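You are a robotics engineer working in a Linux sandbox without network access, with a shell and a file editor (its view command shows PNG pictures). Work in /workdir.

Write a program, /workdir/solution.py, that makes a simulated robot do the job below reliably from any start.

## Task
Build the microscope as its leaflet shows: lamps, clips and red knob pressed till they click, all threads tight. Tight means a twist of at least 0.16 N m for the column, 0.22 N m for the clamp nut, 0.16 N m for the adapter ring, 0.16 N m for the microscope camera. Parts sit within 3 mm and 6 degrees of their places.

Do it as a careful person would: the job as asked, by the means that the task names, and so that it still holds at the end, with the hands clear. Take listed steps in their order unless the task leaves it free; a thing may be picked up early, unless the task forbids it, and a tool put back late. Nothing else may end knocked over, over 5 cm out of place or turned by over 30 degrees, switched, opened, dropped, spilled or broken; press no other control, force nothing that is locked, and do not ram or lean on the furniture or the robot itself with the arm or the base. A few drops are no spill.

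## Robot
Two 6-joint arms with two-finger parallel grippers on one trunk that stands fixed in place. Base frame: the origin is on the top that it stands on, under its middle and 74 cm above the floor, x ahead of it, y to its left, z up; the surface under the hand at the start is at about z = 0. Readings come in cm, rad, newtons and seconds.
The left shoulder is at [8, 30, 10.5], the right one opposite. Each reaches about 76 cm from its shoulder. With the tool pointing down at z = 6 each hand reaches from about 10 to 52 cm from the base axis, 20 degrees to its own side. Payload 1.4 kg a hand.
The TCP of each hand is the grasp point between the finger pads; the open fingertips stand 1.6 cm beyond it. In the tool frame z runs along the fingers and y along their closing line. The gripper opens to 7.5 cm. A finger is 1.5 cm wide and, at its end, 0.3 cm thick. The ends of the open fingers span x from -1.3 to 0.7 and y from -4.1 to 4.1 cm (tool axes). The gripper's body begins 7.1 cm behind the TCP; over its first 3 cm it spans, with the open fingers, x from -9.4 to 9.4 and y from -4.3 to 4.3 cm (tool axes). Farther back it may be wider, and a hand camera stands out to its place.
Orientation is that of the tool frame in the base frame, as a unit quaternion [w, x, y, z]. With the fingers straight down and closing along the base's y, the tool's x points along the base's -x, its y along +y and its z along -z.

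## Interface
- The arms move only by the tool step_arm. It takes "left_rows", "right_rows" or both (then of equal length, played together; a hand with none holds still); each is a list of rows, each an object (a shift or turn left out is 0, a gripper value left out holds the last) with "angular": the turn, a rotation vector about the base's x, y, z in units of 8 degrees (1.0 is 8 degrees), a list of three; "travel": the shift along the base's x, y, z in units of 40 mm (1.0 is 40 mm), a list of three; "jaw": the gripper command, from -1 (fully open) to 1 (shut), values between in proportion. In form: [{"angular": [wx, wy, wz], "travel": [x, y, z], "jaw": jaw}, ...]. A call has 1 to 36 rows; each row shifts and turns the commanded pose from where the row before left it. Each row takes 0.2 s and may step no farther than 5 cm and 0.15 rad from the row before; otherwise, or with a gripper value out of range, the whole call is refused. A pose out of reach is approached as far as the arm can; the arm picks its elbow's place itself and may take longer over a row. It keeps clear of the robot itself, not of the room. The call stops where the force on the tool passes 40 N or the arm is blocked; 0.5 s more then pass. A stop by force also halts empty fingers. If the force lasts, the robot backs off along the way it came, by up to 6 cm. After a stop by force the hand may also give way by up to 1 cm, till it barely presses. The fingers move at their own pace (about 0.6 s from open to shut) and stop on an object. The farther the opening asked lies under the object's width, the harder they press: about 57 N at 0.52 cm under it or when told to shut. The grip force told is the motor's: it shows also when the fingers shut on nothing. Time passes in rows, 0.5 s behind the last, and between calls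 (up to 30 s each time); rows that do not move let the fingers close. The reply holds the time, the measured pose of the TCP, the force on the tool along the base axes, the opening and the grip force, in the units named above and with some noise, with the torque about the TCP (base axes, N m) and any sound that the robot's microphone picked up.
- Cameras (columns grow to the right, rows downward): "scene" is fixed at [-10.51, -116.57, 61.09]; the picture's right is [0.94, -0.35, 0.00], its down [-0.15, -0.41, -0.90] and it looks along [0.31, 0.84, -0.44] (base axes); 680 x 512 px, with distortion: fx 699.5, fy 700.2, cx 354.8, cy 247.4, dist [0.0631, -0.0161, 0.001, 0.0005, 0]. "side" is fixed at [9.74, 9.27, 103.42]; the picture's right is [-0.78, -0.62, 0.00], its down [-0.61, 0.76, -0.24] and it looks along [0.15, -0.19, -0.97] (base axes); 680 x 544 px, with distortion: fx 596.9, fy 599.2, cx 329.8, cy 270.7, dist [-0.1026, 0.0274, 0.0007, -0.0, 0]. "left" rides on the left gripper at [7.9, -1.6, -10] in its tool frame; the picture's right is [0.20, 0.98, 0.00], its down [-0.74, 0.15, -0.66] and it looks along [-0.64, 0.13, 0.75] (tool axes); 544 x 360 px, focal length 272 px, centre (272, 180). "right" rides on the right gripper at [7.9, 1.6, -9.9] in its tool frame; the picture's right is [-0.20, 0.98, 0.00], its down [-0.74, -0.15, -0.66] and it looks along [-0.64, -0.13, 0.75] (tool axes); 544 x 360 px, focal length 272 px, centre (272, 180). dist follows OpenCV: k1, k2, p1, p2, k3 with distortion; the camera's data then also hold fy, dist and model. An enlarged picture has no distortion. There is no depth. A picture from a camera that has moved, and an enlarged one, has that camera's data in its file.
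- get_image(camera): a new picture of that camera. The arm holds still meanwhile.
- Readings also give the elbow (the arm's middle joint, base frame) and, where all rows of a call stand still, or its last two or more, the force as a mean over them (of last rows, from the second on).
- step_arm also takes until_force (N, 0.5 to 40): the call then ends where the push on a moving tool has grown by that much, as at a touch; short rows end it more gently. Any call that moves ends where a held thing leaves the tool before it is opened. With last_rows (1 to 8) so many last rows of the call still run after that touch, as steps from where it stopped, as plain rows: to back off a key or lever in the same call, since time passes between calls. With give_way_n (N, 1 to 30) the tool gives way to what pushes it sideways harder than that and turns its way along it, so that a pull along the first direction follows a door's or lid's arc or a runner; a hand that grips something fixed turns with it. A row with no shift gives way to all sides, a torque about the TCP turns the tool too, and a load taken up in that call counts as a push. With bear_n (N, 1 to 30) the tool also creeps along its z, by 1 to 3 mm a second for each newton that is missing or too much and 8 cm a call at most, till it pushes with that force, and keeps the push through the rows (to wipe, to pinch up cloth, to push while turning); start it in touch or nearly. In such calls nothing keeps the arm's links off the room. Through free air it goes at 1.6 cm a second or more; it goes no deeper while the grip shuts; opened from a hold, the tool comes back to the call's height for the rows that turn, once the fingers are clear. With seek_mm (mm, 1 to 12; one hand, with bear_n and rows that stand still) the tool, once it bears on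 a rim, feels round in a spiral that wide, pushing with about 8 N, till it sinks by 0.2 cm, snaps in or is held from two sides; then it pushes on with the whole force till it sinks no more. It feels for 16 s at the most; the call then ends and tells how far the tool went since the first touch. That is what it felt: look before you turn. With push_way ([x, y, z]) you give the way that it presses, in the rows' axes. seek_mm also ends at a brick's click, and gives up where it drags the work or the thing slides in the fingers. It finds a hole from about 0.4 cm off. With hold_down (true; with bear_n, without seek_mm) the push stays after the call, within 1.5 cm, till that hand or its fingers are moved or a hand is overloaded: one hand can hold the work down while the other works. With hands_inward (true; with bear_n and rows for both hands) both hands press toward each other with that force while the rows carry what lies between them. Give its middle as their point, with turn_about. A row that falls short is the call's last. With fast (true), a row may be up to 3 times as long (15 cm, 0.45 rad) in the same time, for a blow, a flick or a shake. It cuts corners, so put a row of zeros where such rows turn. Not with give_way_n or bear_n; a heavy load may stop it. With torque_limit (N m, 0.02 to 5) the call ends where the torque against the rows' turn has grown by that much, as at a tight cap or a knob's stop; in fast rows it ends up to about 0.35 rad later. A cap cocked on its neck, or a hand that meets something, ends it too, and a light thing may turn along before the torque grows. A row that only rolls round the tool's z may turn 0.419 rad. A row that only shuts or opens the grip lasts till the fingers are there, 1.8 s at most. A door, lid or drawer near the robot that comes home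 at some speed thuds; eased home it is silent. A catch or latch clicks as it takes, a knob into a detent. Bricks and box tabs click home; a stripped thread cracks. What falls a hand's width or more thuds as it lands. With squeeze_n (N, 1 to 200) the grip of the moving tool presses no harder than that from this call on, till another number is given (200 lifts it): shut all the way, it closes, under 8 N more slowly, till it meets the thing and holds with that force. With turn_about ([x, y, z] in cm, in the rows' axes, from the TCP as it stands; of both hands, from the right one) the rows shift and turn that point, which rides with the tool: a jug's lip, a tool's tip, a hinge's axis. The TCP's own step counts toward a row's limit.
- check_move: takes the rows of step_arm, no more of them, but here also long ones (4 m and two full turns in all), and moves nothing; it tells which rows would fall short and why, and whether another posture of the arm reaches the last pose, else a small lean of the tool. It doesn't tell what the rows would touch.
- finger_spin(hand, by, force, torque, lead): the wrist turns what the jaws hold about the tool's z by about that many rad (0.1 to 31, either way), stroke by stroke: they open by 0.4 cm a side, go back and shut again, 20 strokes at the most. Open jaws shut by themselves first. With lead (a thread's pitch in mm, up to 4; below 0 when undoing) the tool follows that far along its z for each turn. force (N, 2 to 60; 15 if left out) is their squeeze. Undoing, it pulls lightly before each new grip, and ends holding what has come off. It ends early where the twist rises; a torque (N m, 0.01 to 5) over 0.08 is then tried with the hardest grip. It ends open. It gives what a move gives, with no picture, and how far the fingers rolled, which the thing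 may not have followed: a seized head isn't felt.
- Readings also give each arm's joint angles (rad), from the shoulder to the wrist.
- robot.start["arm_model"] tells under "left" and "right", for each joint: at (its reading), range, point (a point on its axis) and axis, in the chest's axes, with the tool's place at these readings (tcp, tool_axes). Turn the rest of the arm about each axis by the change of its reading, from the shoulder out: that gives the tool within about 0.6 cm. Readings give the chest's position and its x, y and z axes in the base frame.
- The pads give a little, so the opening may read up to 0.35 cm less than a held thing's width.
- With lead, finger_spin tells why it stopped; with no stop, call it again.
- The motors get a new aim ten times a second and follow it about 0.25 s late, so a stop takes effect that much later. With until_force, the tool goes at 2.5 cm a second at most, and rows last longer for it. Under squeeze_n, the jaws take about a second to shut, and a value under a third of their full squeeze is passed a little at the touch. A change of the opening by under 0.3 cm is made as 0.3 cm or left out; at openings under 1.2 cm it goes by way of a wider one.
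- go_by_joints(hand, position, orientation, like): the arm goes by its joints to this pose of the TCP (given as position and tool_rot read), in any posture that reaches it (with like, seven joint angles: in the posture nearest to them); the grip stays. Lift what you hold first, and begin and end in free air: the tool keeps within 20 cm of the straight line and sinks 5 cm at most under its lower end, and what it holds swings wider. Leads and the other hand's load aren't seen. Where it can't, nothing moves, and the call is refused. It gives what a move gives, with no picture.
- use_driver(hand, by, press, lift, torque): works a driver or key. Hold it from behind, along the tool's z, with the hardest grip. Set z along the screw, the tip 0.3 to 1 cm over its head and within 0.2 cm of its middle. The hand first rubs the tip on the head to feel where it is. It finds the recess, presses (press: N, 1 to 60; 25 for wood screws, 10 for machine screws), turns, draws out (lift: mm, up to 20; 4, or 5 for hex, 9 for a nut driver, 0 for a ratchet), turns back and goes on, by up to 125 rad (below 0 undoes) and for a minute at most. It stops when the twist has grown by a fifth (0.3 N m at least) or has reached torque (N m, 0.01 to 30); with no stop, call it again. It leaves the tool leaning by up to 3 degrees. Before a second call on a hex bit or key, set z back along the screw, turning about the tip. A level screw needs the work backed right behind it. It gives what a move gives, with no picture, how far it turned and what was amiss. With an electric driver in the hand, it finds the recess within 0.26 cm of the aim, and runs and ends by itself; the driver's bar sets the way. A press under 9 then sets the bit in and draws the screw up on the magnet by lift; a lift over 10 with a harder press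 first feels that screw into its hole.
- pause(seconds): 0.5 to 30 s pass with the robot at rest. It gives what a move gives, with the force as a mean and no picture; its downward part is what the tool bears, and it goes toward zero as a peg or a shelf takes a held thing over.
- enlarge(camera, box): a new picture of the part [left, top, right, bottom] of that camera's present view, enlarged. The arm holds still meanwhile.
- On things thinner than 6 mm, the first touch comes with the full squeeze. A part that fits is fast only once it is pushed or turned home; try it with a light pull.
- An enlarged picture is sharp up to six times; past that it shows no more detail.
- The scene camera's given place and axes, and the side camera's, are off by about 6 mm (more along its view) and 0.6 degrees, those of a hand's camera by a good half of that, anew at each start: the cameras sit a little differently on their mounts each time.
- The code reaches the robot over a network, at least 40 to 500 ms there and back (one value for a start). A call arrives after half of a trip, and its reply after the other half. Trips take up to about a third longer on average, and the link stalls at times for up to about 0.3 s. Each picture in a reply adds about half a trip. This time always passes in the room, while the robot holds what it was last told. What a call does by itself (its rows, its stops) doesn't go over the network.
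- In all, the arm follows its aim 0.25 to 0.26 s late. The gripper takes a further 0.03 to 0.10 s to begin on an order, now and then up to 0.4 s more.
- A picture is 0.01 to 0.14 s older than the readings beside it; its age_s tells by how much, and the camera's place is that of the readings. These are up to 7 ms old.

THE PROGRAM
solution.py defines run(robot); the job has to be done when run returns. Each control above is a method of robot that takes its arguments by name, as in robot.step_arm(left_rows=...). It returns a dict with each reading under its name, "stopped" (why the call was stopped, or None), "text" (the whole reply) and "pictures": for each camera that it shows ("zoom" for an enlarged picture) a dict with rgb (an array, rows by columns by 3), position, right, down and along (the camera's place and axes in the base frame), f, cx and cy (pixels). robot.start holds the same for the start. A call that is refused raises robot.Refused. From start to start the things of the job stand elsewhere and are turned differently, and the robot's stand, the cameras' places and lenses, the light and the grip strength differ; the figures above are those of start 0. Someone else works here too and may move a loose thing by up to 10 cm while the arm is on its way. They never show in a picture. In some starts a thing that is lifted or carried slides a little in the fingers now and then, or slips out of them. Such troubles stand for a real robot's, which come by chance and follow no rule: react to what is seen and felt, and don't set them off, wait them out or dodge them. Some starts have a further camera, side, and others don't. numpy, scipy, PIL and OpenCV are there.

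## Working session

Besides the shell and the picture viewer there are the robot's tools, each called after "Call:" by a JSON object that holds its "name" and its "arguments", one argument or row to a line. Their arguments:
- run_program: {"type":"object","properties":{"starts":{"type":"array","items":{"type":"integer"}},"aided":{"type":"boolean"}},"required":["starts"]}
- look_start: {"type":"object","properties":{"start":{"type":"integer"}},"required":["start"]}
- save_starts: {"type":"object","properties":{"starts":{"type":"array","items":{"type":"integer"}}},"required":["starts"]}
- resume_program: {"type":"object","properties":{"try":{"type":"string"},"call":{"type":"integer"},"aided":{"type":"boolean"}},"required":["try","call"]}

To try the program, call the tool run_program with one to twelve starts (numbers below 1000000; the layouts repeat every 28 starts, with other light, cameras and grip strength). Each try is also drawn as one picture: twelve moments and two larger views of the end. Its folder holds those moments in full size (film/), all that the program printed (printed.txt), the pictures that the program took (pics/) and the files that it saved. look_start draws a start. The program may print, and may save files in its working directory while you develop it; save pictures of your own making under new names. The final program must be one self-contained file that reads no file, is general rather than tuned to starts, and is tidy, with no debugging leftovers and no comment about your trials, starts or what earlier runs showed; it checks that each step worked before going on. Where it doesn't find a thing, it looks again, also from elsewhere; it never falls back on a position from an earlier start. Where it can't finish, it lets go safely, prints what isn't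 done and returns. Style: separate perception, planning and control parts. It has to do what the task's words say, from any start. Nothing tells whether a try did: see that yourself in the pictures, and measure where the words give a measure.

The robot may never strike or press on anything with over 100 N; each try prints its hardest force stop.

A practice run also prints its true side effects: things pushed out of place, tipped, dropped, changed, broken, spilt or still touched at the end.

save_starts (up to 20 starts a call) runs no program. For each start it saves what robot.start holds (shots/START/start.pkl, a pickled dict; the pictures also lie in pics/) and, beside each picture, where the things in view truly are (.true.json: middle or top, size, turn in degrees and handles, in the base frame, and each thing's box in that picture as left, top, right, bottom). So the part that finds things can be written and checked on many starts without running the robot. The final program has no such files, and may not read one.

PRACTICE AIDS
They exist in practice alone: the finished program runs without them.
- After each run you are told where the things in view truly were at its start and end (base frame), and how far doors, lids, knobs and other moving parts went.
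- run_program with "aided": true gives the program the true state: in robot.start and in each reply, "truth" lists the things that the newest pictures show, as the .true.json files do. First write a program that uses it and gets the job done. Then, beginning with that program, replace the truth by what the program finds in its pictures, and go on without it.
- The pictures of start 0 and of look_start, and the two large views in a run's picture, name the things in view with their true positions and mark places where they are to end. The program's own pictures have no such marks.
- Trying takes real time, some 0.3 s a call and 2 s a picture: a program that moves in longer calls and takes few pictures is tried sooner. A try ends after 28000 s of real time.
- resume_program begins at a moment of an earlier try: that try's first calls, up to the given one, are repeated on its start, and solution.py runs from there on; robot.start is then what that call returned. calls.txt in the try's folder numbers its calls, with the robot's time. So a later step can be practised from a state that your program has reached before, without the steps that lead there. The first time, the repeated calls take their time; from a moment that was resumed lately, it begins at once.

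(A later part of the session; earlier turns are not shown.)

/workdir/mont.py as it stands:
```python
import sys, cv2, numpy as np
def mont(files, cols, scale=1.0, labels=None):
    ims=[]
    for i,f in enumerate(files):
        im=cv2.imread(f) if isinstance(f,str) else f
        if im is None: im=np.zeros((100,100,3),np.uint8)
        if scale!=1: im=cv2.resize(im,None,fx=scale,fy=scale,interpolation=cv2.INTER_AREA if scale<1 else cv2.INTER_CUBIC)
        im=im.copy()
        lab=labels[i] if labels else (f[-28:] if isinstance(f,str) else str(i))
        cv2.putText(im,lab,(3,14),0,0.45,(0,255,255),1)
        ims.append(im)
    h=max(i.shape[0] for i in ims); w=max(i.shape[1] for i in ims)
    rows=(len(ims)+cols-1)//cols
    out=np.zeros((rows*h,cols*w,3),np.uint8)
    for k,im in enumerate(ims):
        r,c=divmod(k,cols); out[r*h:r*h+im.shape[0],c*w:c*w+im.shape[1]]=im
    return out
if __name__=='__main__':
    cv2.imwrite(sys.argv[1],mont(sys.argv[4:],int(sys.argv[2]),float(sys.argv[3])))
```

View /workdir/v/a.png

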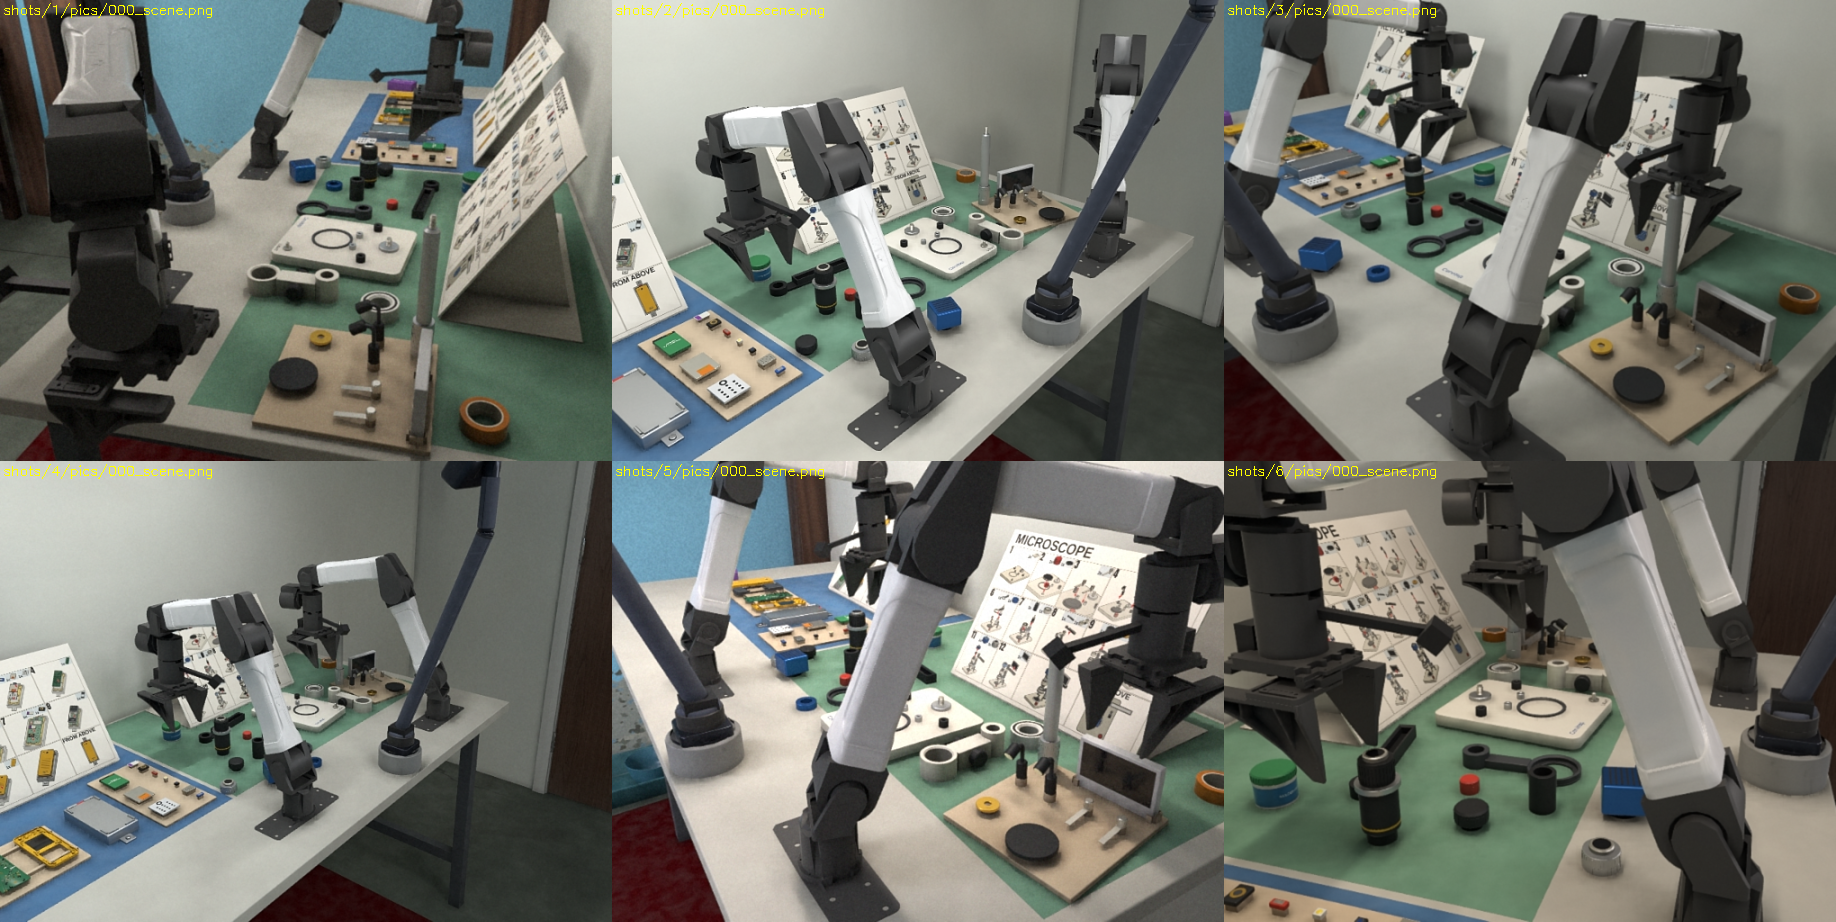

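View /workdir/v/b.png

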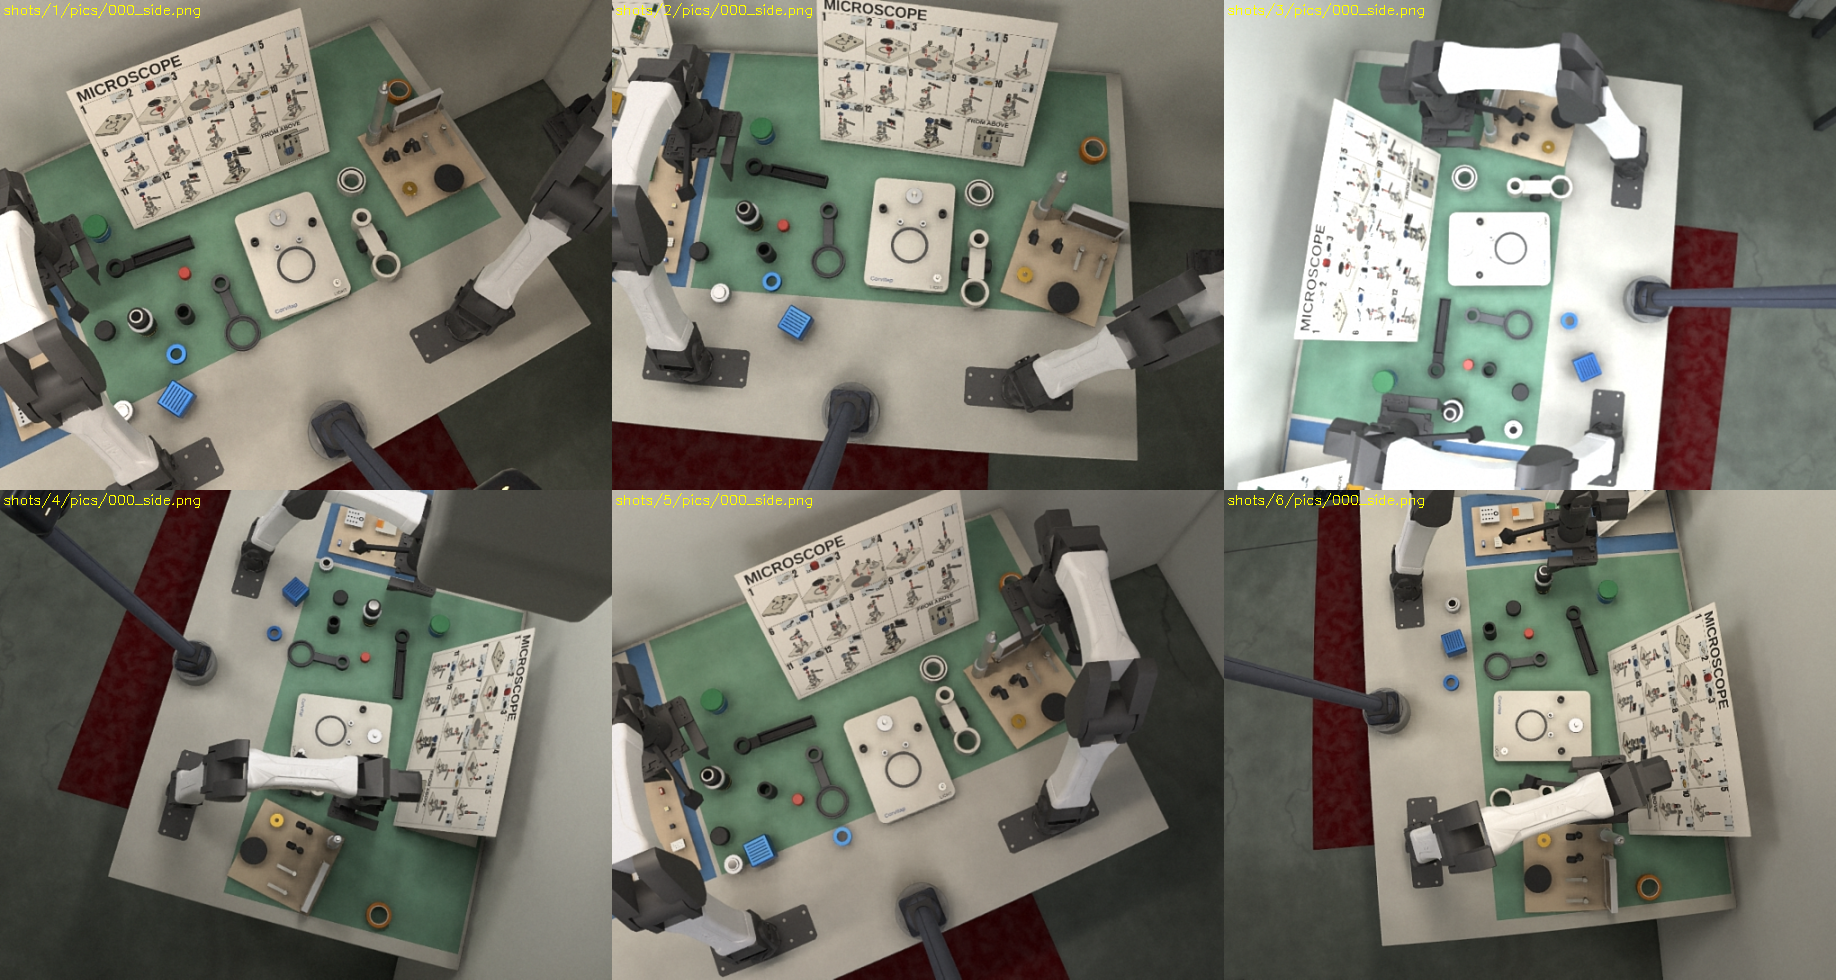

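```bash
cd /workdir; python3 - <<'E'
import pickle, json, numpy as np, collections
T=collections.defaultdict(list)
for i in range(28):
    s=pickle.load(open(f'shots/{i}/start.pkl','rb'))
    p=s['pictures']
    print(i, 'scene',p['scene']['position'],p['scene']['f'],p['scene']['rgb'].shape[:2],'side',(p['side']['position'],p['side']['f'],p['side']['rgb'].shape[:2]) if 'side' in p else None, s['left_position'],s['right_position'],p['left']['f'],p['left']['rgb'].shape[:2])
    t=json.load(open(f'shots/{i}/pics/000_scene.true.json'))
    for th in t['things']: T[th['name']].append(th['centre']+[th['yaw']]+th['size'])
np.set_printoptions(suppress=True,precision=1,linewidth=200)
for k,v in T.items():
    v=np.array(v); print(k,len(v),v.min(0),v.max(0))
E
cat > solution.py <<'E'
import cv2, numpy as np
def run(robot):
    box=[220,0,500,190]
    for i,b in enumerate([[225,0,345,90],[305,0,425,90],[385,10,505,100],[225,55,345,160],[305,60,425,170],[375,70,495,190],[270,190,400,330],[430,180,580,370],[140,160,280,300],[70,250,240,390],[370,190,440,350]]):
        r=robot.enlarge(camera='side',box=b)
        print(r['text'])
        print({k:(v.shape if k=='rgb' else v) for k,v in r['pictures']['zoom'].items()})
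E
```

```text
0 scene [ -10.51 -116.57   61.09] 699.5 (512, 680) side (array([  9.74,   9.27, 103.42]), 596.9, (544, 680)) [39.78, 29.63, 12.41] [39.83, -29.85, 12.88] 272.4 (360, 544)
1 scene [  48.79 -100.64   52.21] 687.5 (512, 680) side (array([ -0.69,   8.37, 106.23]), 649.6, (544, 680)) [39.84, 29.63, 11.24] [18.83, -62.18, 12.19] 272.4 (360, 544)
2 scene [-44.75  83.18  67.1 ] 699.5 (512, 680) side (array([ -0.56, -10.4 , 108.97]), 644.1, (544, 680)) [39.84, 29.63, 10.74] [18.66, -62.34, 11.28] 272.4 (360, 544)
3 scene [-27.68 -71.06  50.72] 688.4 (512, 680) side (array([ 27.7 ,   7.76, 104.79]), 531.2, (544, 680)) [39.88, 29.6, 10.59] [40.04, -29.82, 11.78] 272.4 (360, 544)
4 scene [-66.6  115.65  73.02] 699.5 (512, 680) side (array([ 34.63, -39.38, 137.51]), 675.6, (544, 680)) [39.68, 29.69, 11.21] [38.88, -22.02, 11.95] 272.4 (360, 544)
5 scene [-12.56 -79.95  45.17] 646.7 (512, 680) side (array([  9.6 ,  -0.91, 103.92]), 582.0, (544, 680)) [39.71, 29.64, 12.55] [37.65, -40.5, 12.66] 272.4 (360, 544)
6 scene [ 7.55 73.34 36.6 ] 699.5 (512, 680) side (array([ 29.09, -22.41, 104.5 ]), 510.9, (544, 680)) [39.58, 29.64, 11.34] [38.88, -22.02, 11.91] 272.4 (360, 544)
7 scene [  11.63 -117.7    67.22] 699.5 (512, 680) side (array([  2.5 ,  14.63, 100.83]), 637.5, (544, 680)) [39.79, 29.59, 12.11] [30.46, -29.72, 12.81] 272.4 (360, 544)
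8 scene [ -34.77 -109.25   42.46] 699.5 (512, 680) side (array([ 27.11, -35.52, 102.51]), 540.7, (544, 680)) [39.8, 29.69, 11.09] [39.0, -21.99, 11.72] 272.4 (360, 544)
9 scene [-53.62  83.04  43.98] 699.5 (512, 680) side (array([ 33.38,  15.71, 103.12]), 489.6, (544, 680)) [39.85, 29.62, 11.15] [39.82, -29.88, 11.81] 272.4 (360, 544)
10 scene [ 42.57 -89.91  43.8 ] 699.5 (512, 680) side (array([  8.87,   8.17, 103.7 ]), 594.1, (544, 680)) [39.75, 29.67, 11.55] [40.2, -29.77, 12.18] 272.4 (360, 544)
11 scene [ -1.75 -88.07  35.67] 699.5 (512, 680) side (array([ 32.75, -22.48, 105.29]), 509.7, (544, 680)) [39.83, 29.62, 11.79] [38.94, -22.01, 12.39] 272.4 (360, 544)
12 scene [ 16.58 -91.47  47.18] 699.5 (512, 680) side (array([-23.61,  45.38,  74.04]), 583.4, (544, 680)) [39.84, 29.63, 12.3] [38.42, -22.12, 12.88] 272.4 (360, 544)
13 scene [-71.09 120.1   46.05] 699.5 (512, 680) side (array([  7.4 ,  -1.8 , 103.25]), 641.1, (544, 680)) [39.93, 29.64, 11.2] [30.75, -29.67, 12.52] 272.4 (360, 544)
14 scene [-79.78 110.44  55.94] 699.5 (512, 680) side (array([ 35.13,  23.57, 102.87]), 589.6, (544, 680)) [39.82, 29.69, 12.62] [30.68, -29.67, 12.54] 272.4 (360, 544)
15 scene [-43.58  87.72  63.95] 699.5 (512, 680) side (array([ -9.2 ,   6.19, 106.12]), 629.3, (544, 680)) [39.81, 29.61, 11.55] [18.83, -62.98, 12.09] 272.4 (360, 544)
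16 scene [-39.71  97.7   55.15] 699.5 (512, 680) side (array([  2.71,  19.73, 104.77]), 642.8, (544, 680)) [39.85, 29.61, 11.77] [40.01, -29.78, 12.99] 272.4 (360, 544)
17 scene [-49.62 -95.46  46.84] 699.5 (512, 680) side (array([-0.98,  2.25, 99.9 ]), 624.5, (544, 680)) [39.88, 29.58, 12.39] [30.81, -29.66, 12.86] 272.4 (360, 544)
18 scene [-48.66  79.98  50.64] 699.5 (512, 680) side (array([  1.9 , -39.55, 133.14]), 677.0, (544, 680)) [39.81, 29.62, 11.18] [38.9, -22.01, 11.83] 272.4 (360, 544)
19 scene [ 44.39 -98.09  41.02] 640.0 (512, 680) side (array([-12.63,  51.45, 118.13]), 677.0, (544, 680)) [39.74, 29.62, 12.09] [15.9, -54.04, 13.18] 272.4 (360, 544)
20 scene [ -31.51 -109.56   57.96] 699.5 (512, 680) side (array([ 25.73, -54.53, 132.12]), 677.0, (544, 680)) [39.83, 29.62, 12.37] [38.84, -22.05, 12.6] 272.4 (360, 544)
21 scene [ 14.93 -89.14  45.22] 699.5 (512, 680) side (array([  9.59, -25.01, 139.42]), 677.0, (544, 680)) [39.8, 29.65, 11.9] [38.76, -22.14, 12.58] 272.4 (360, 544)
22 scene [-64.25 -85.55  47.21] 699.5 (512, 680) side (array([-2.4 , 16.1 , 99.85]), 630.6, (544, 680)) [39.93, 29.66, 12.17] [39.41, -29.69, 12.73] 272.4 (360, 544)
23 scene [-46.14  84.1   61.4 ] 699.5 (512, 680) side (array([ 22.04,  11.8 , 103.95]), 556.1, (544, 680)) [39.77, 29.6, 10.83] [40.1, -29.82, 11.97] 272.4 (360, 544)
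24 scene [ 19.47 -97.98  32.85] 699.5 (512, 680) side (array([  6.03,  -0.17, 110.37]), 643.1, (544, 680)) [39.83, 29.63, 11.21] [39.92, -29.77, 11.89] 272.4 (360, 544)
25 scene [  40.97 -102.4    50.9 ] 653.0 (512, 680) side (array([  6.79, -18.83, 108.8 ]), 613.7, (544, 680)) [39.47, 29.65, 11.28] [18.81, -63.01, 11.82] 272.4 (360, 544)
26 scene [ 34.13 -91.43  41.11] 661.9 (512, 680) side (array([ 11.59,   3.65, 103.2 ]), 633.7, (544, 680)) [39.89, 29.66, 12.07] [40.4, -23.09, 15.18] 272.4 (360, 544)
27 scene [ 12.72 -92.33  31.51] 681.3 (512, 680) side (array([  7.63,   8.3 , 103.53]), 617.6, (544, 680)) [39.78, 29.64, 11.43] [38.81, -22.16, 12.07] 272.4 (360, 544)
microscope base 28 [ 28.3 -17.2   2.  -99.   16.   22.    4. ] [ 38.   -5.9   2.  -83.   16.   22.    4. ]
stage plate 28 [  18.5  -48.1    1.8 -107.     6.     6.     0.6] [ 32.9 -37.7   1.8 -75.    6.    6.    0.6]
collar 28 [  11.4    2.8    0.6 -122.     3.6    3.4    1.2] [ 30.3  22.3   0.6 -51.    3.6   3.4   1.2]
lamp bracket 28 [ 24.8  -1.7   1.  -95.    6.6  14.8   2. ] [ 31.7   9.2   1.  -80.    6.6  14.8   2. ]
ring light 28 [  35.5  -29.8    1.1 -114.     5.6    5.5    2.2] [ 46.4 -19.4   1.1 -65.    5.6   5.5   2.2]
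spacer tube 28 [  13.7   -3.5    2.3 -127.     3.     2.9    4.5] [ 32.1  19.2   2.3 -64.    3.    2.9   4.5]
focus arm 28 [  20.4  -30.8    2.  -108.     5.6   14.3    4. ] [ 30.8 -20.3   2.  -77.    5.6  14.3   4. ]
screen bracket 28 [  39.2    3.5    0.9 -111.    17.1    3.2    1.8] [ 46.6  18.1   0.9 -75.   17.1   3.2   1.8]
brass washer 28 [  18.3  -39.9    1.7 -107.     3.     3.     0.3] [ 34.4 -29.6   1.7 -75.    3.    3.    0.3]
zoom lens 28 [  26.3   13.8    4.8 -116.     4.4    4.4    9.5] [ 41.6  27.2   4.8 -68.    4.4   4.4   9.5]
small monitor 28 [  33.7  -49.     4.4 -107.    11.     1.4    7.2] [ 48.3 -38.3   4.4 -75.   11.    1.4   7.2]
stage clip 56 [  26.8  -53.     1.9 -107.     1.1    4.8    2. ] [ 41.4 -38.6   1.9 -75.    1.1   4.8   2. ]
spot lamp 56 [  24.3  -43.5    4.4 -107.     1.5    3.8    6.8] [ 40.7 -28.9   4.4 -75.    1.5   3.8   6.8]
dimmer knob 28 [  26.7    9.5    0.9 -120.     2.2    2.2    1.7] [ 49.7  18.    0.9 -60.    2.2   2.2   1.7]
```

Call:
{"name": "run_program", "arguments": {
  "starts": [2],
  "aided": true
}}

```text
start 2: the program ran to its end; ended at 2 s after 11 calls; force stops 0; side effects: none; picture: runs/003_start2/film.png
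truly, at the start (base frame, cm): microscope base middle [33.8, -8.3, 2.0], turned -91.0 degrees; stage plate middle [23.2, -37.8, 1.8], turned -107.0 degrees; collar middle [22.7, 17.5, 0.6], turned -94.0 degrees; lamp bracket middle [31.7, 7.6, 1.0], turned -85.0 degrees; ring light middle [43.0, -21.2, 1.1], turned -90.0 degrees; spacer tube middle [27.9, 19.0, 2.3], turned -109.0 degrees; focus arm middle [27.5, -21.1, 2.0], turned -92.0 degrees; screen bracket middle [45.0, 17.7, 0.9], turned -99.0 degrees; brass washer middle [27.2, -30.4, 1.7], turned -107.0 degrees; zoom lens middle [34.1, 22.5, 4.8], turned -80.0 degrees; small monitor middle [37.6, -43.3, 4.4], turned -107.0 degrees; stage clip middle [31.0, -40.8, 1.9], turned -107.0 degrees; spot lamp middle [33.5, -31.4, 4.4], turned -107.0 degrees; stage clip middle [29.7, -45.1, 1.9], turned -107.0 degrees; spot lamp middle [32.1, -35.9, 4.4], turned -107.0 degrees; dimmer knob middle [34.0, 16.8, 0.9], turned -95.0 degrees
truly, at the end (base frame, cm): microscope base middle [33.8, -8.3, 2.0], turned -91.0 degrees; stage plate middle [23.2, -37.8, 1.8], turned -107.0 degrees; collar middle [22.7, 17.5, 0.6], turned -94.0 degrees; lamp bracket middle [31.7, 7.6, 1.0], turned -85.0 degrees; ring light middle [43.0, -21.2, 1.1], turned -90.0 degrees; spacer tube middle [27.9, 19.0, 2.3], turned -109.0 degrees; focus arm middle [27.5, -21.1, 2.0], turned -92.0 degrees; screen bracket middle [45.0, 17.7, 0.9], turned -99.0 degrees; brass washer middle [27.2, -30.4, 1.7], turned -107.0 degrees; zoom lens middle [34.1, 22.5, 4.8], turned -80.0 degrees; small monitor middle [37.6, -43.3, 4.4], turned -107.0 degrees; stage clip middle [31.0, -40.8, 1.9], turned -107.0 degrees; spot lamp middle [33.5, -31.4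, 4.4], turned -107.0 degrees; stage clip middle [29.7, -45.1, 1.9], turned -107.0 degrees; spot lamp middle [32.1, -35.9, 4.4], turned -107.0 degrees; dimmer knob middle [34.0, 16.8, 0.9], turned -95.0 degrees
: 3534.0, 'cx': -305.5, 'cy': 1473.6, 'age_s': 0.091, 'rgb': (545, 680, 3)}
5.07 times; it has an f, cx and cy of its own
{'position': array([ -0.56, -10.4 , 108.97]), 'right': array([ 0.0685, -0.9977,  0.    ]), 'down': array([-0.9564, -0.0656, -0.2847]), 'along': array([ 0.284 ,  0.0195, -0.9586]), 'f': 3267.2, 'cx': 570.6, 'cy': 1106.3, 'age_s': 0.088, 'rgb': (545, 680, 3)}
4.86 times; it has an f, cx and cy of its own
{'position': array([ -0.56, -10.4 , 108.97]), 'right': array([ 0.0685, -0.9977,  0.    ]), 'down': array([-0.9564, -0.0656, -0.2847]), 'along': array([ 0.284 ,  0.0195, -0.9586]), 'f': 3130.5, 'cx': 166.1, 'cy': 1034.3, 'age_s': 0.094, 'rgb': (545, 680, 3)}
4.44 times; it has an f, cx and cy of its own
{'position': array([ -0.56, -10.4 , 108.97]), 'right': array([ 0.0685, -0.9977,  0.    ]), 'down': array([-0.9564, -0.0656, -0.2847]), 'along': array([ 0.284 ,  0.0195, -0.9586]), 'f': 2860.0, 'cx': -133.8, 'cy': 903.1, 'age_s': 0.09, 'rgb': (545, 680, 3)}
3.90 times; it has an f, cx and cy of its own
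{'position': array([ -0.56, -10.4 , 108.97]), 'right': array([ 0.0685, -0.9977,  0.    ]), 'down': array([-0.9564, -0.0656, -0.2847]), 'along': array([ 0.284 ,  0.0195, -0.9586]), 'f': 2513.0, 'cx': 319.4, 'cy': 314.5, 'age_s': 0.086, 'rgb': (545, 680, 3)}
2.83 times; it has an f, cx and cy of its own
{'position': array([ -0.56, -10.4 , 108.97]), 'right': array([ 0.0685, -0.9977,  0.    ]), 'down': array([-0.9564, -0.0656, -0.2847]), 'along': array([ 0.284 ,  0.0195, -0.9586]), 'f': 1823.2, 'cx': -162.6, 'cy': 260.4, 'age_s': 0.092, 'rgb': (545, 680, 3)}
3.87 times; it has an f, cx and cy of its own
{'position': array([ -0.56, -10.4 , 108.97]), 'right': array([ 0.0685, -0.9977,  0.    ]), 'down': array([-0.9564, -0.0656, -0.2847]), 'along': array([ 0.284 ,  0.0195, -0.9586]), 'f': 2489.7, 'cx': 807.6, 'cy': 431.6, 'age_s': 0.098, 'rgb': (545, 680, 3)}
3.83 times; it has an f, cx and cy of its own
{'position': array([ -0.56, -10.4 , 108.97]), 'right': array([ 0.0685, -0.9977,  0.    ]), 'down': array([-0.9564, -0.0656, -0.2847]), 'along': array([ 0.284 ,  0.0195, -0.9586]), 'f': 2469.9, 'cx': 1020.6, 'cy': 80.6, 'age_s': 0.094, 'rgb': (545, 680, 3)}
3.41 times; it has an f, cx and cy of its own
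{'position': array([ -0.56, -10.4 , 108.97]), 'right': array([ 0.0685, -0.9977,  0.    ]), 'down': array([-0.9564, -0.0656, -0.2847]), 'along': array([ 0.284 ,  0.0195, -0.9586]), 'f': 2193.6, 'cx': 83.0, 'cy': 275.0, 'age_s': 0.1, 'rgb': (545, 680, 3)}
```

```bash
cd /workdir; ls runs/003_start2 runs/003_start2/*/; cat runs/003_start2/calls.txt; python3 mont.py v/a.png 3 1 runs/003_start2/pics/00[1-6]_zoom.png;python3 mont.py v/b.png 3 1 runs/003_start2/pics/00[7-9]_zoom.png runs/003_start2/pics/01*_zoom.png
```

```text
runs/003_start2:
calls.txt
film
film.png
pics
printed.txt
solution.py

runs/003_start2/film/:
00_0s.png
01_0s.png
02_0s.png
03_0s.png
04_0s.png
05_0s.png
06_2s.png
07_2s.png
08_2s.png
09_2s.png
10_2s.png
11_2s.png

runs/003_start2/pics/:
000_left.json
000_left.png
000_right.json
000_right.png
000_scene.json
000_scene.png
000_side.json
000_side.png
001_zoom.json
001_zoom.png
002_zoom.json
002_zoom.png
003_zoom.json
003_zoom.png
004_zoom.json
004_zoom.png
005_zoom.json
005_zoom.png
006_zoom.json
006_zoom.png
007_zoom.json
007_zoom.png
008_zoom.json
008_zoom.png
009_zoom.json
009_zoom.png
010_zoom.json
010_zoom.png
011_zoom.json
011_zoom.png
1 0.1 s enlarge
2 0.2 s enlarge
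3 0.3 s enlarge
4 0.5 s enlarge
5 0.6 s enlarge
6 0.8 s enlarge
7 0.9 s enlarge
8 1.0 s enlarge
9 1.2 s enlarge
10 1.3 s enlarge
11 1.4 s enlarge
```

View /workdir/v/a.png

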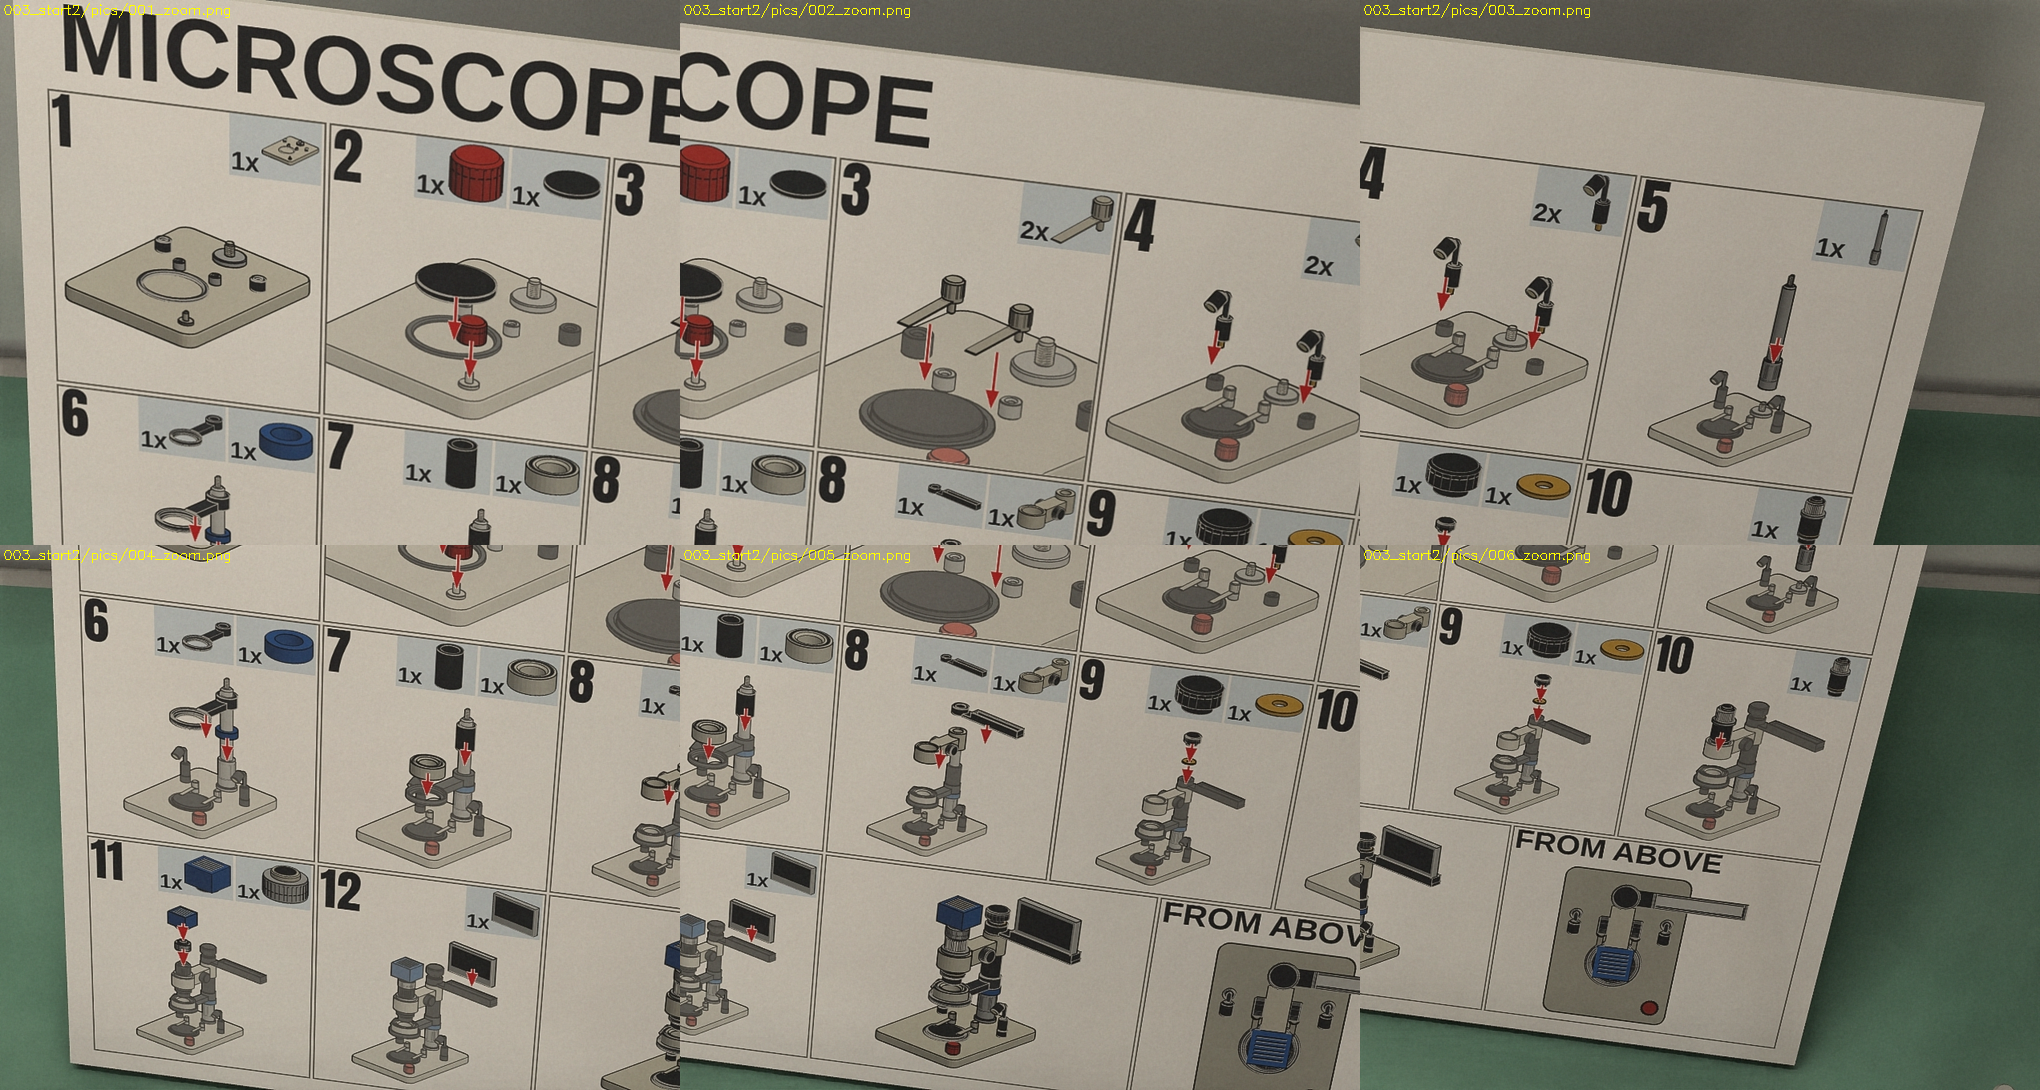

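View /workdir/v/b.png

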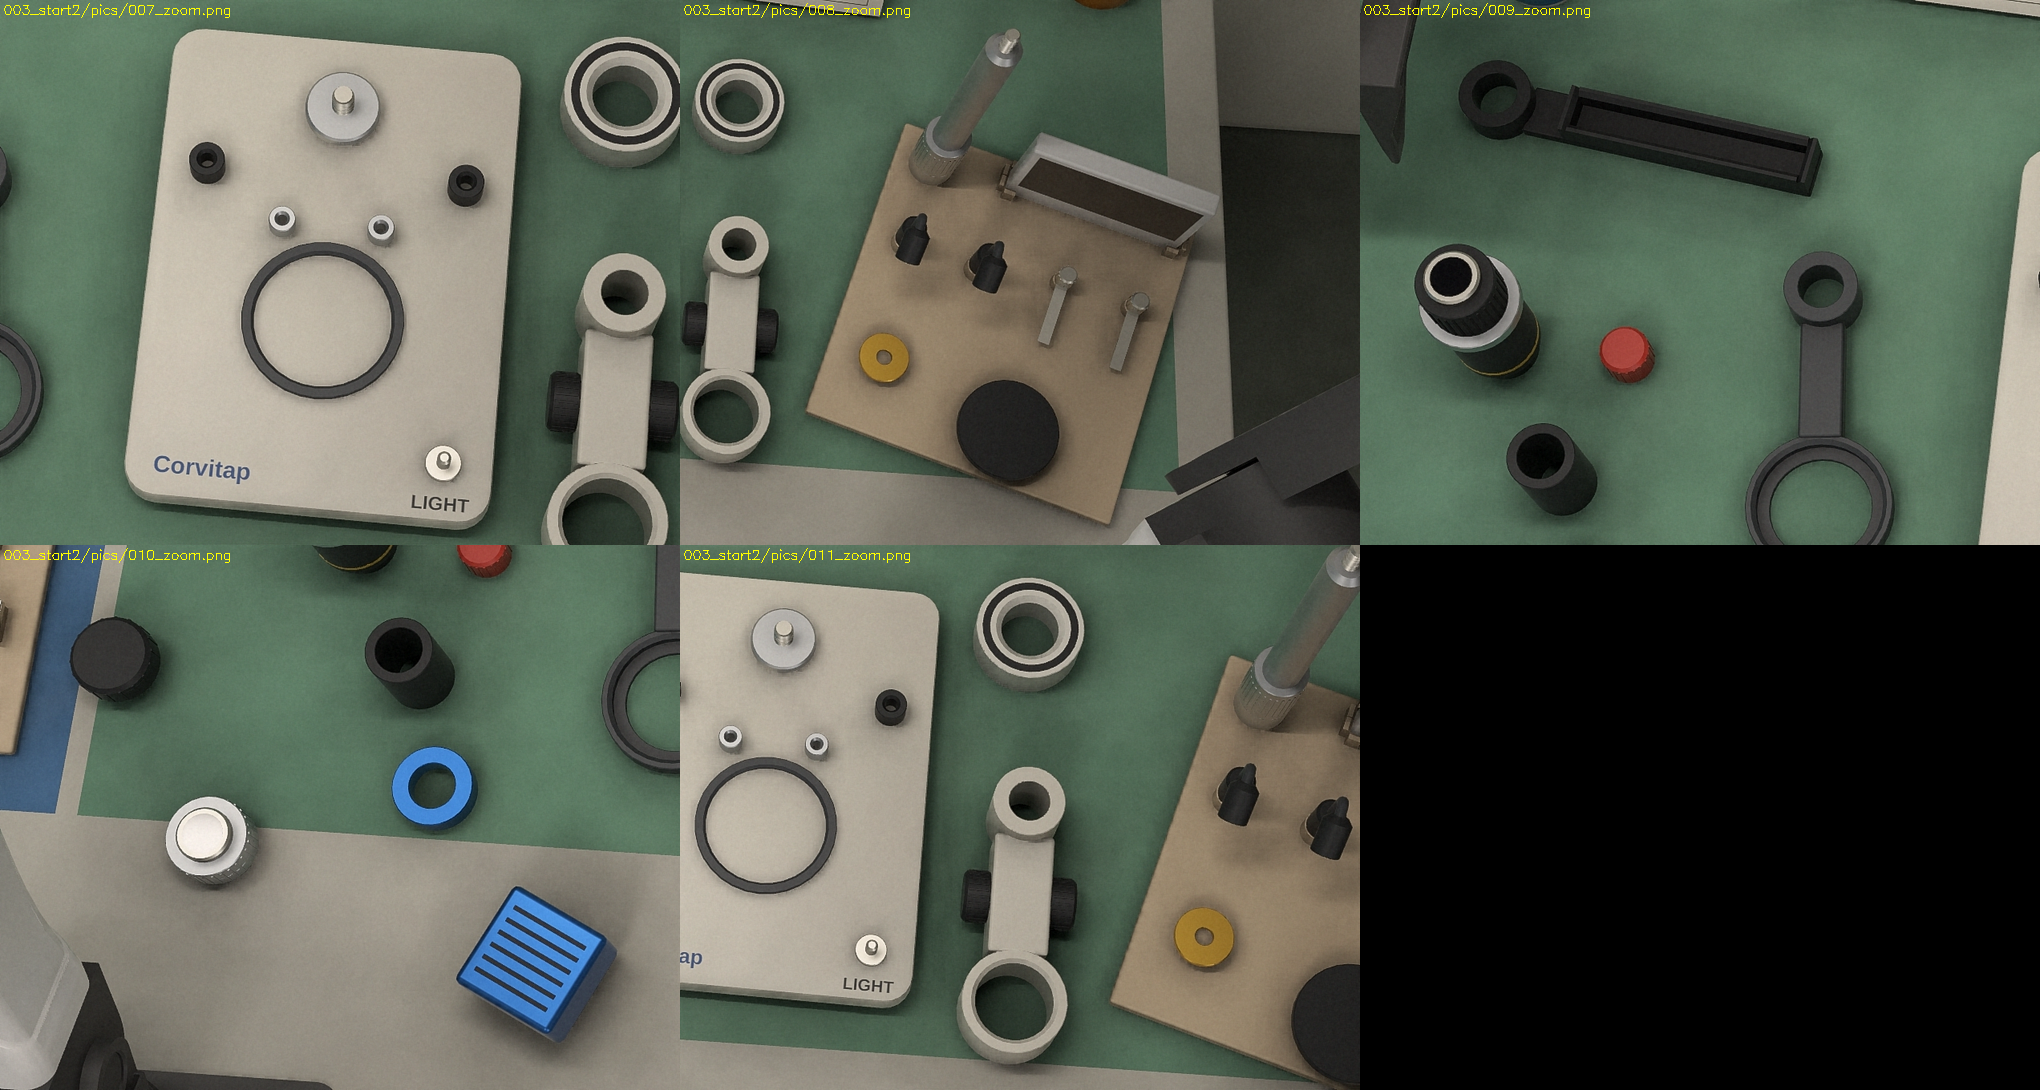

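```bash
cd /workdir; cat > solution.py <<'E'
import cv2, numpy as np, time, os, json
def run(robot):
    print([m for m in dir(robot) if not m.startswith('_')])
    print(robot.start.keys())
    print(os.getcwd())
    print(json.dumps(robot.start.get('truth'))[:6000])
    for k in range(3):
        t=time.time()
        r=robot.step_arm(left_rows=[{'travel':[0,0,0.25]}]*2)
        print('dt',time.time()-t, list(r.keys()), list(r['pictures'].keys()), type(r['pictures']))
        print(r['text'])
    t=time.time()
    r=robot.get_image(camera='left'); print('dt',time.time()-t, r['text'], list(r.keys()))
    t=time.time()
    r=robot.pause(seconds=5); print('dt',time.time()-t, r['text'])
    t=time.time()
    r=robot.check_move(left_rows=[{'travel':[0,0,0.5]}]*10); print('dt',time.time()-t, r['text'], r.keys())
    t=time.time()
    r=robot.enlarge(camera='left',box=[200,100,300,200]); print('dt',time.time()-t, r['text'], r['pictures']['zoom']['rgb'].shape)
E
```

```text
(no output)
```

Call:
{"name": "run_program", "arguments": {
  "starts": [2],
  "aided": true
}}

```text
start 2: the program ran to its end; ended at 9 s after 7 calls; force stops 0; side effects: none; picture: runs/004_start2/film.png
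truly, at the start (base frame, cm): microscope base middle [33.8, -8.3, 2.0], turned -91.0 degrees; stage plate middle [23.2, -37.8, 1.8], turned -107.0 degrees; collar middle [22.7, 17.5, 0.6], turned -94.0 degrees; lamp bracket middle [31.7, 7.6, 1.0], turned -85.0 degrees; ring light middle [43.0, -21.2, 1.1], turned -90.0 degrees; spacer tube middle [27.9, 19.0, 2.3], turned -109.0 degrees; focus arm middle [27.5, -21.1, 2.0], turned -92.0 degrees; screen bracket middle [45.0, 17.7, 0.9], turned -99.0 degrees; brass washer middle [27.2, -30.4, 1.7], turned -107.0 degrees; zoom lens middle [34.1, 22.5, 4.8], turned -80.0 degrees; small monitor middle [37.6, -43.3, 4.4], turned -107.0 degrees; stage clip middle [31.0, -40.8, 1.9], turned -107.0 degrees; spot lamp middle [33.5, -31.4, 4.4], turned -107.0 degrees; stage clip middle [29.7, -45.1, 1.9], turned -107.0 degrees; spot lamp middle [32.1, -35.9, 4.4], turned -107.0 degrees; dimmer knob middle [34.0, 16.8, 0.9], turned -95.0 degrees
truly, at the end (base frame, cm): microscope base middle [33.8, -8.3, 2.0], turned -91.0 degrees; stage plate middle [23.2, -37.8, 1.8], turned -107.0 degrees; collar middle [22.7, 17.5, 0.6], turned -94.0 degrees; lamp bracket middle [31.7, 7.6, 1.0], turned -85.0 degrees; ring light middle [43.0, -21.2, 1.1], turned -90.0 degrees; spacer tube middle [27.9, 19.0, 2.3], turned -109.0 degrees; focus arm middle [27.5, -21.1, 2.0], turned -92.0 degrees; screen bracket middle [45.0, 17.7, 0.9], turned -99.0 degrees; brass washer middle [27.2, -30.4, 1.7], turned -107.0 degrees; zoom lens middle [34.1, 22.5, 4.8], turned -80.0 degrees; small monitor middle [37.6, -43.3, 4.4], turned -107.0 degrees; stage clip middle [31.0, -40.8, 1.9], turned -107.0 degrees; spot lamp middle [33.5, -31.4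, 4.4], turned -107.0 degrees; stage clip middle [29.7, -45.1, 1.9], turned -107.0 degrees; spot lamp middle [32.1, -35.9, 4.4], turned -107.0 degrees; dimmer knob middle [34.0, 16.8, 0.9], turned -95.0 degrees
t hand out of reach, approached as far as the arm can', 'right_position', 'right_tool_rot', 'right_ft_force', 'right_ft_torque', 'right_finger_gap', 'right_finger_force', 'right_joint angles', 'right_elbow', "left joints allow a turn about the tool's z of", 'chest position', 'chest axes', 'truth', 'pictures'] [] <class 'dict'>
time: 2.8
left_position: [40.02, 29.69, 15.01]
left_tool_rot: [-0.002, 0.0, 1.0, -0.003]
left_ft_force: [1.8, 0.0, 0.9]
left_ft_torque: [-0.04, 0.06, 0.01]
left_finger_gap: 7.5
left_finger_force: 0.0
left_joint angles: [0.005, 0.461, 0.0, 1.155, 1.529, 1.566, 0.007]
left_elbow: [19.69, 29.88, 34.1]
left hand out of reach, approached as far as the arm can: row 1 (row 1: joint 4 at its end (1 is at the shoulder); short by 0.9 cm and 0.0 rad)
right_position: [18.65, -62.36, 11.28]
right_tool_rot: [-0.004, 0.002, 1.0, -0.002]
right_ft_force: [0.1, -0.4, -0.8]
right_ft_torque: [-0.01, -0.01, -0.03]
right_finger_gap: 7.5
right_finger_force: 0.0
right_joint angles: [-1.082, 0.363, 0.0, 1.443, 1.335, 1.578, -1.08]
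right_elbow: [11.29, -40.1, 35.19]
left joints allow a turn about the tool's z of: [2.094, -2.094]
chest position: [-0.0, 0.0, 10.5]
chest axes: [[1.0, 0.0, 0.0], [0.0, 1.0, 0.0], [0.0, 0.0, 1.0]]
dt 0.3461170196533203 taken ['stopped', 'text', 'taken', 'truth', 'pictures']
dt 2.1146414279937744 time: 8.5
left_position: [40.0, 29.68, 14.99]
left_tool_rot: [-0.003, 0.0, 1.0, -0.003]
left_ft_force: [-0.1, 0.1, 0.0]
left_mean force: [-0.72, -0.04, -0.17]
left_ft_torque: [-0.02, 0.02, -0.01]
left_finger_gap: 7.5
left_finger_force: 0.0
left_joint angles: [0.007, 0.463, 0.0, 1.155, 1.529, 1.566, 0.007]
left_elbow: [19.81, 29.9, 34.1]
right_position: [18.65, -62.36, 11.28]
right_tool_rot: [-0.004, 0.002, 1.0, -0.002]
right_ft_force: [0.3, 0.6, 0.2]
right_mean force: [0.03, -0.08, -0.02]
right_ft_torque: [0.02, -0.02, 0.04]
right_finger_gap: 7.5
right_finger_force: 0.2
right_joint angles: [-1.082, 0.363, 0.0, 1.443, 1.335, 1.578, -1.08]
right_elbow: [11.29, -40.1, 35.19]
chest position: [-0.0, 0.0, 10.5]
chest axes: [[1.0, 0.0, 0.0], [0.0, 1.0, 0.0], [0.0, 0.0, 1.0]]
dt 0.3137037754058838 left hand would fall short: row 1, 2, 3, 4, 5, 6, 7, 8, 9, 10 (row 1: joint 4 at its end (1 is at the shoulder); short by 1.9 cm and 0.0 rad; no clear posture reaches the last pose from here) dict_keys(['stopped', 'text', 'left hand would fall short', 'truth', 'pictures'])
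dt 0.29842185974121094 3.60 times; it has an f, cx and cy of its own (360, 544, 3)
```

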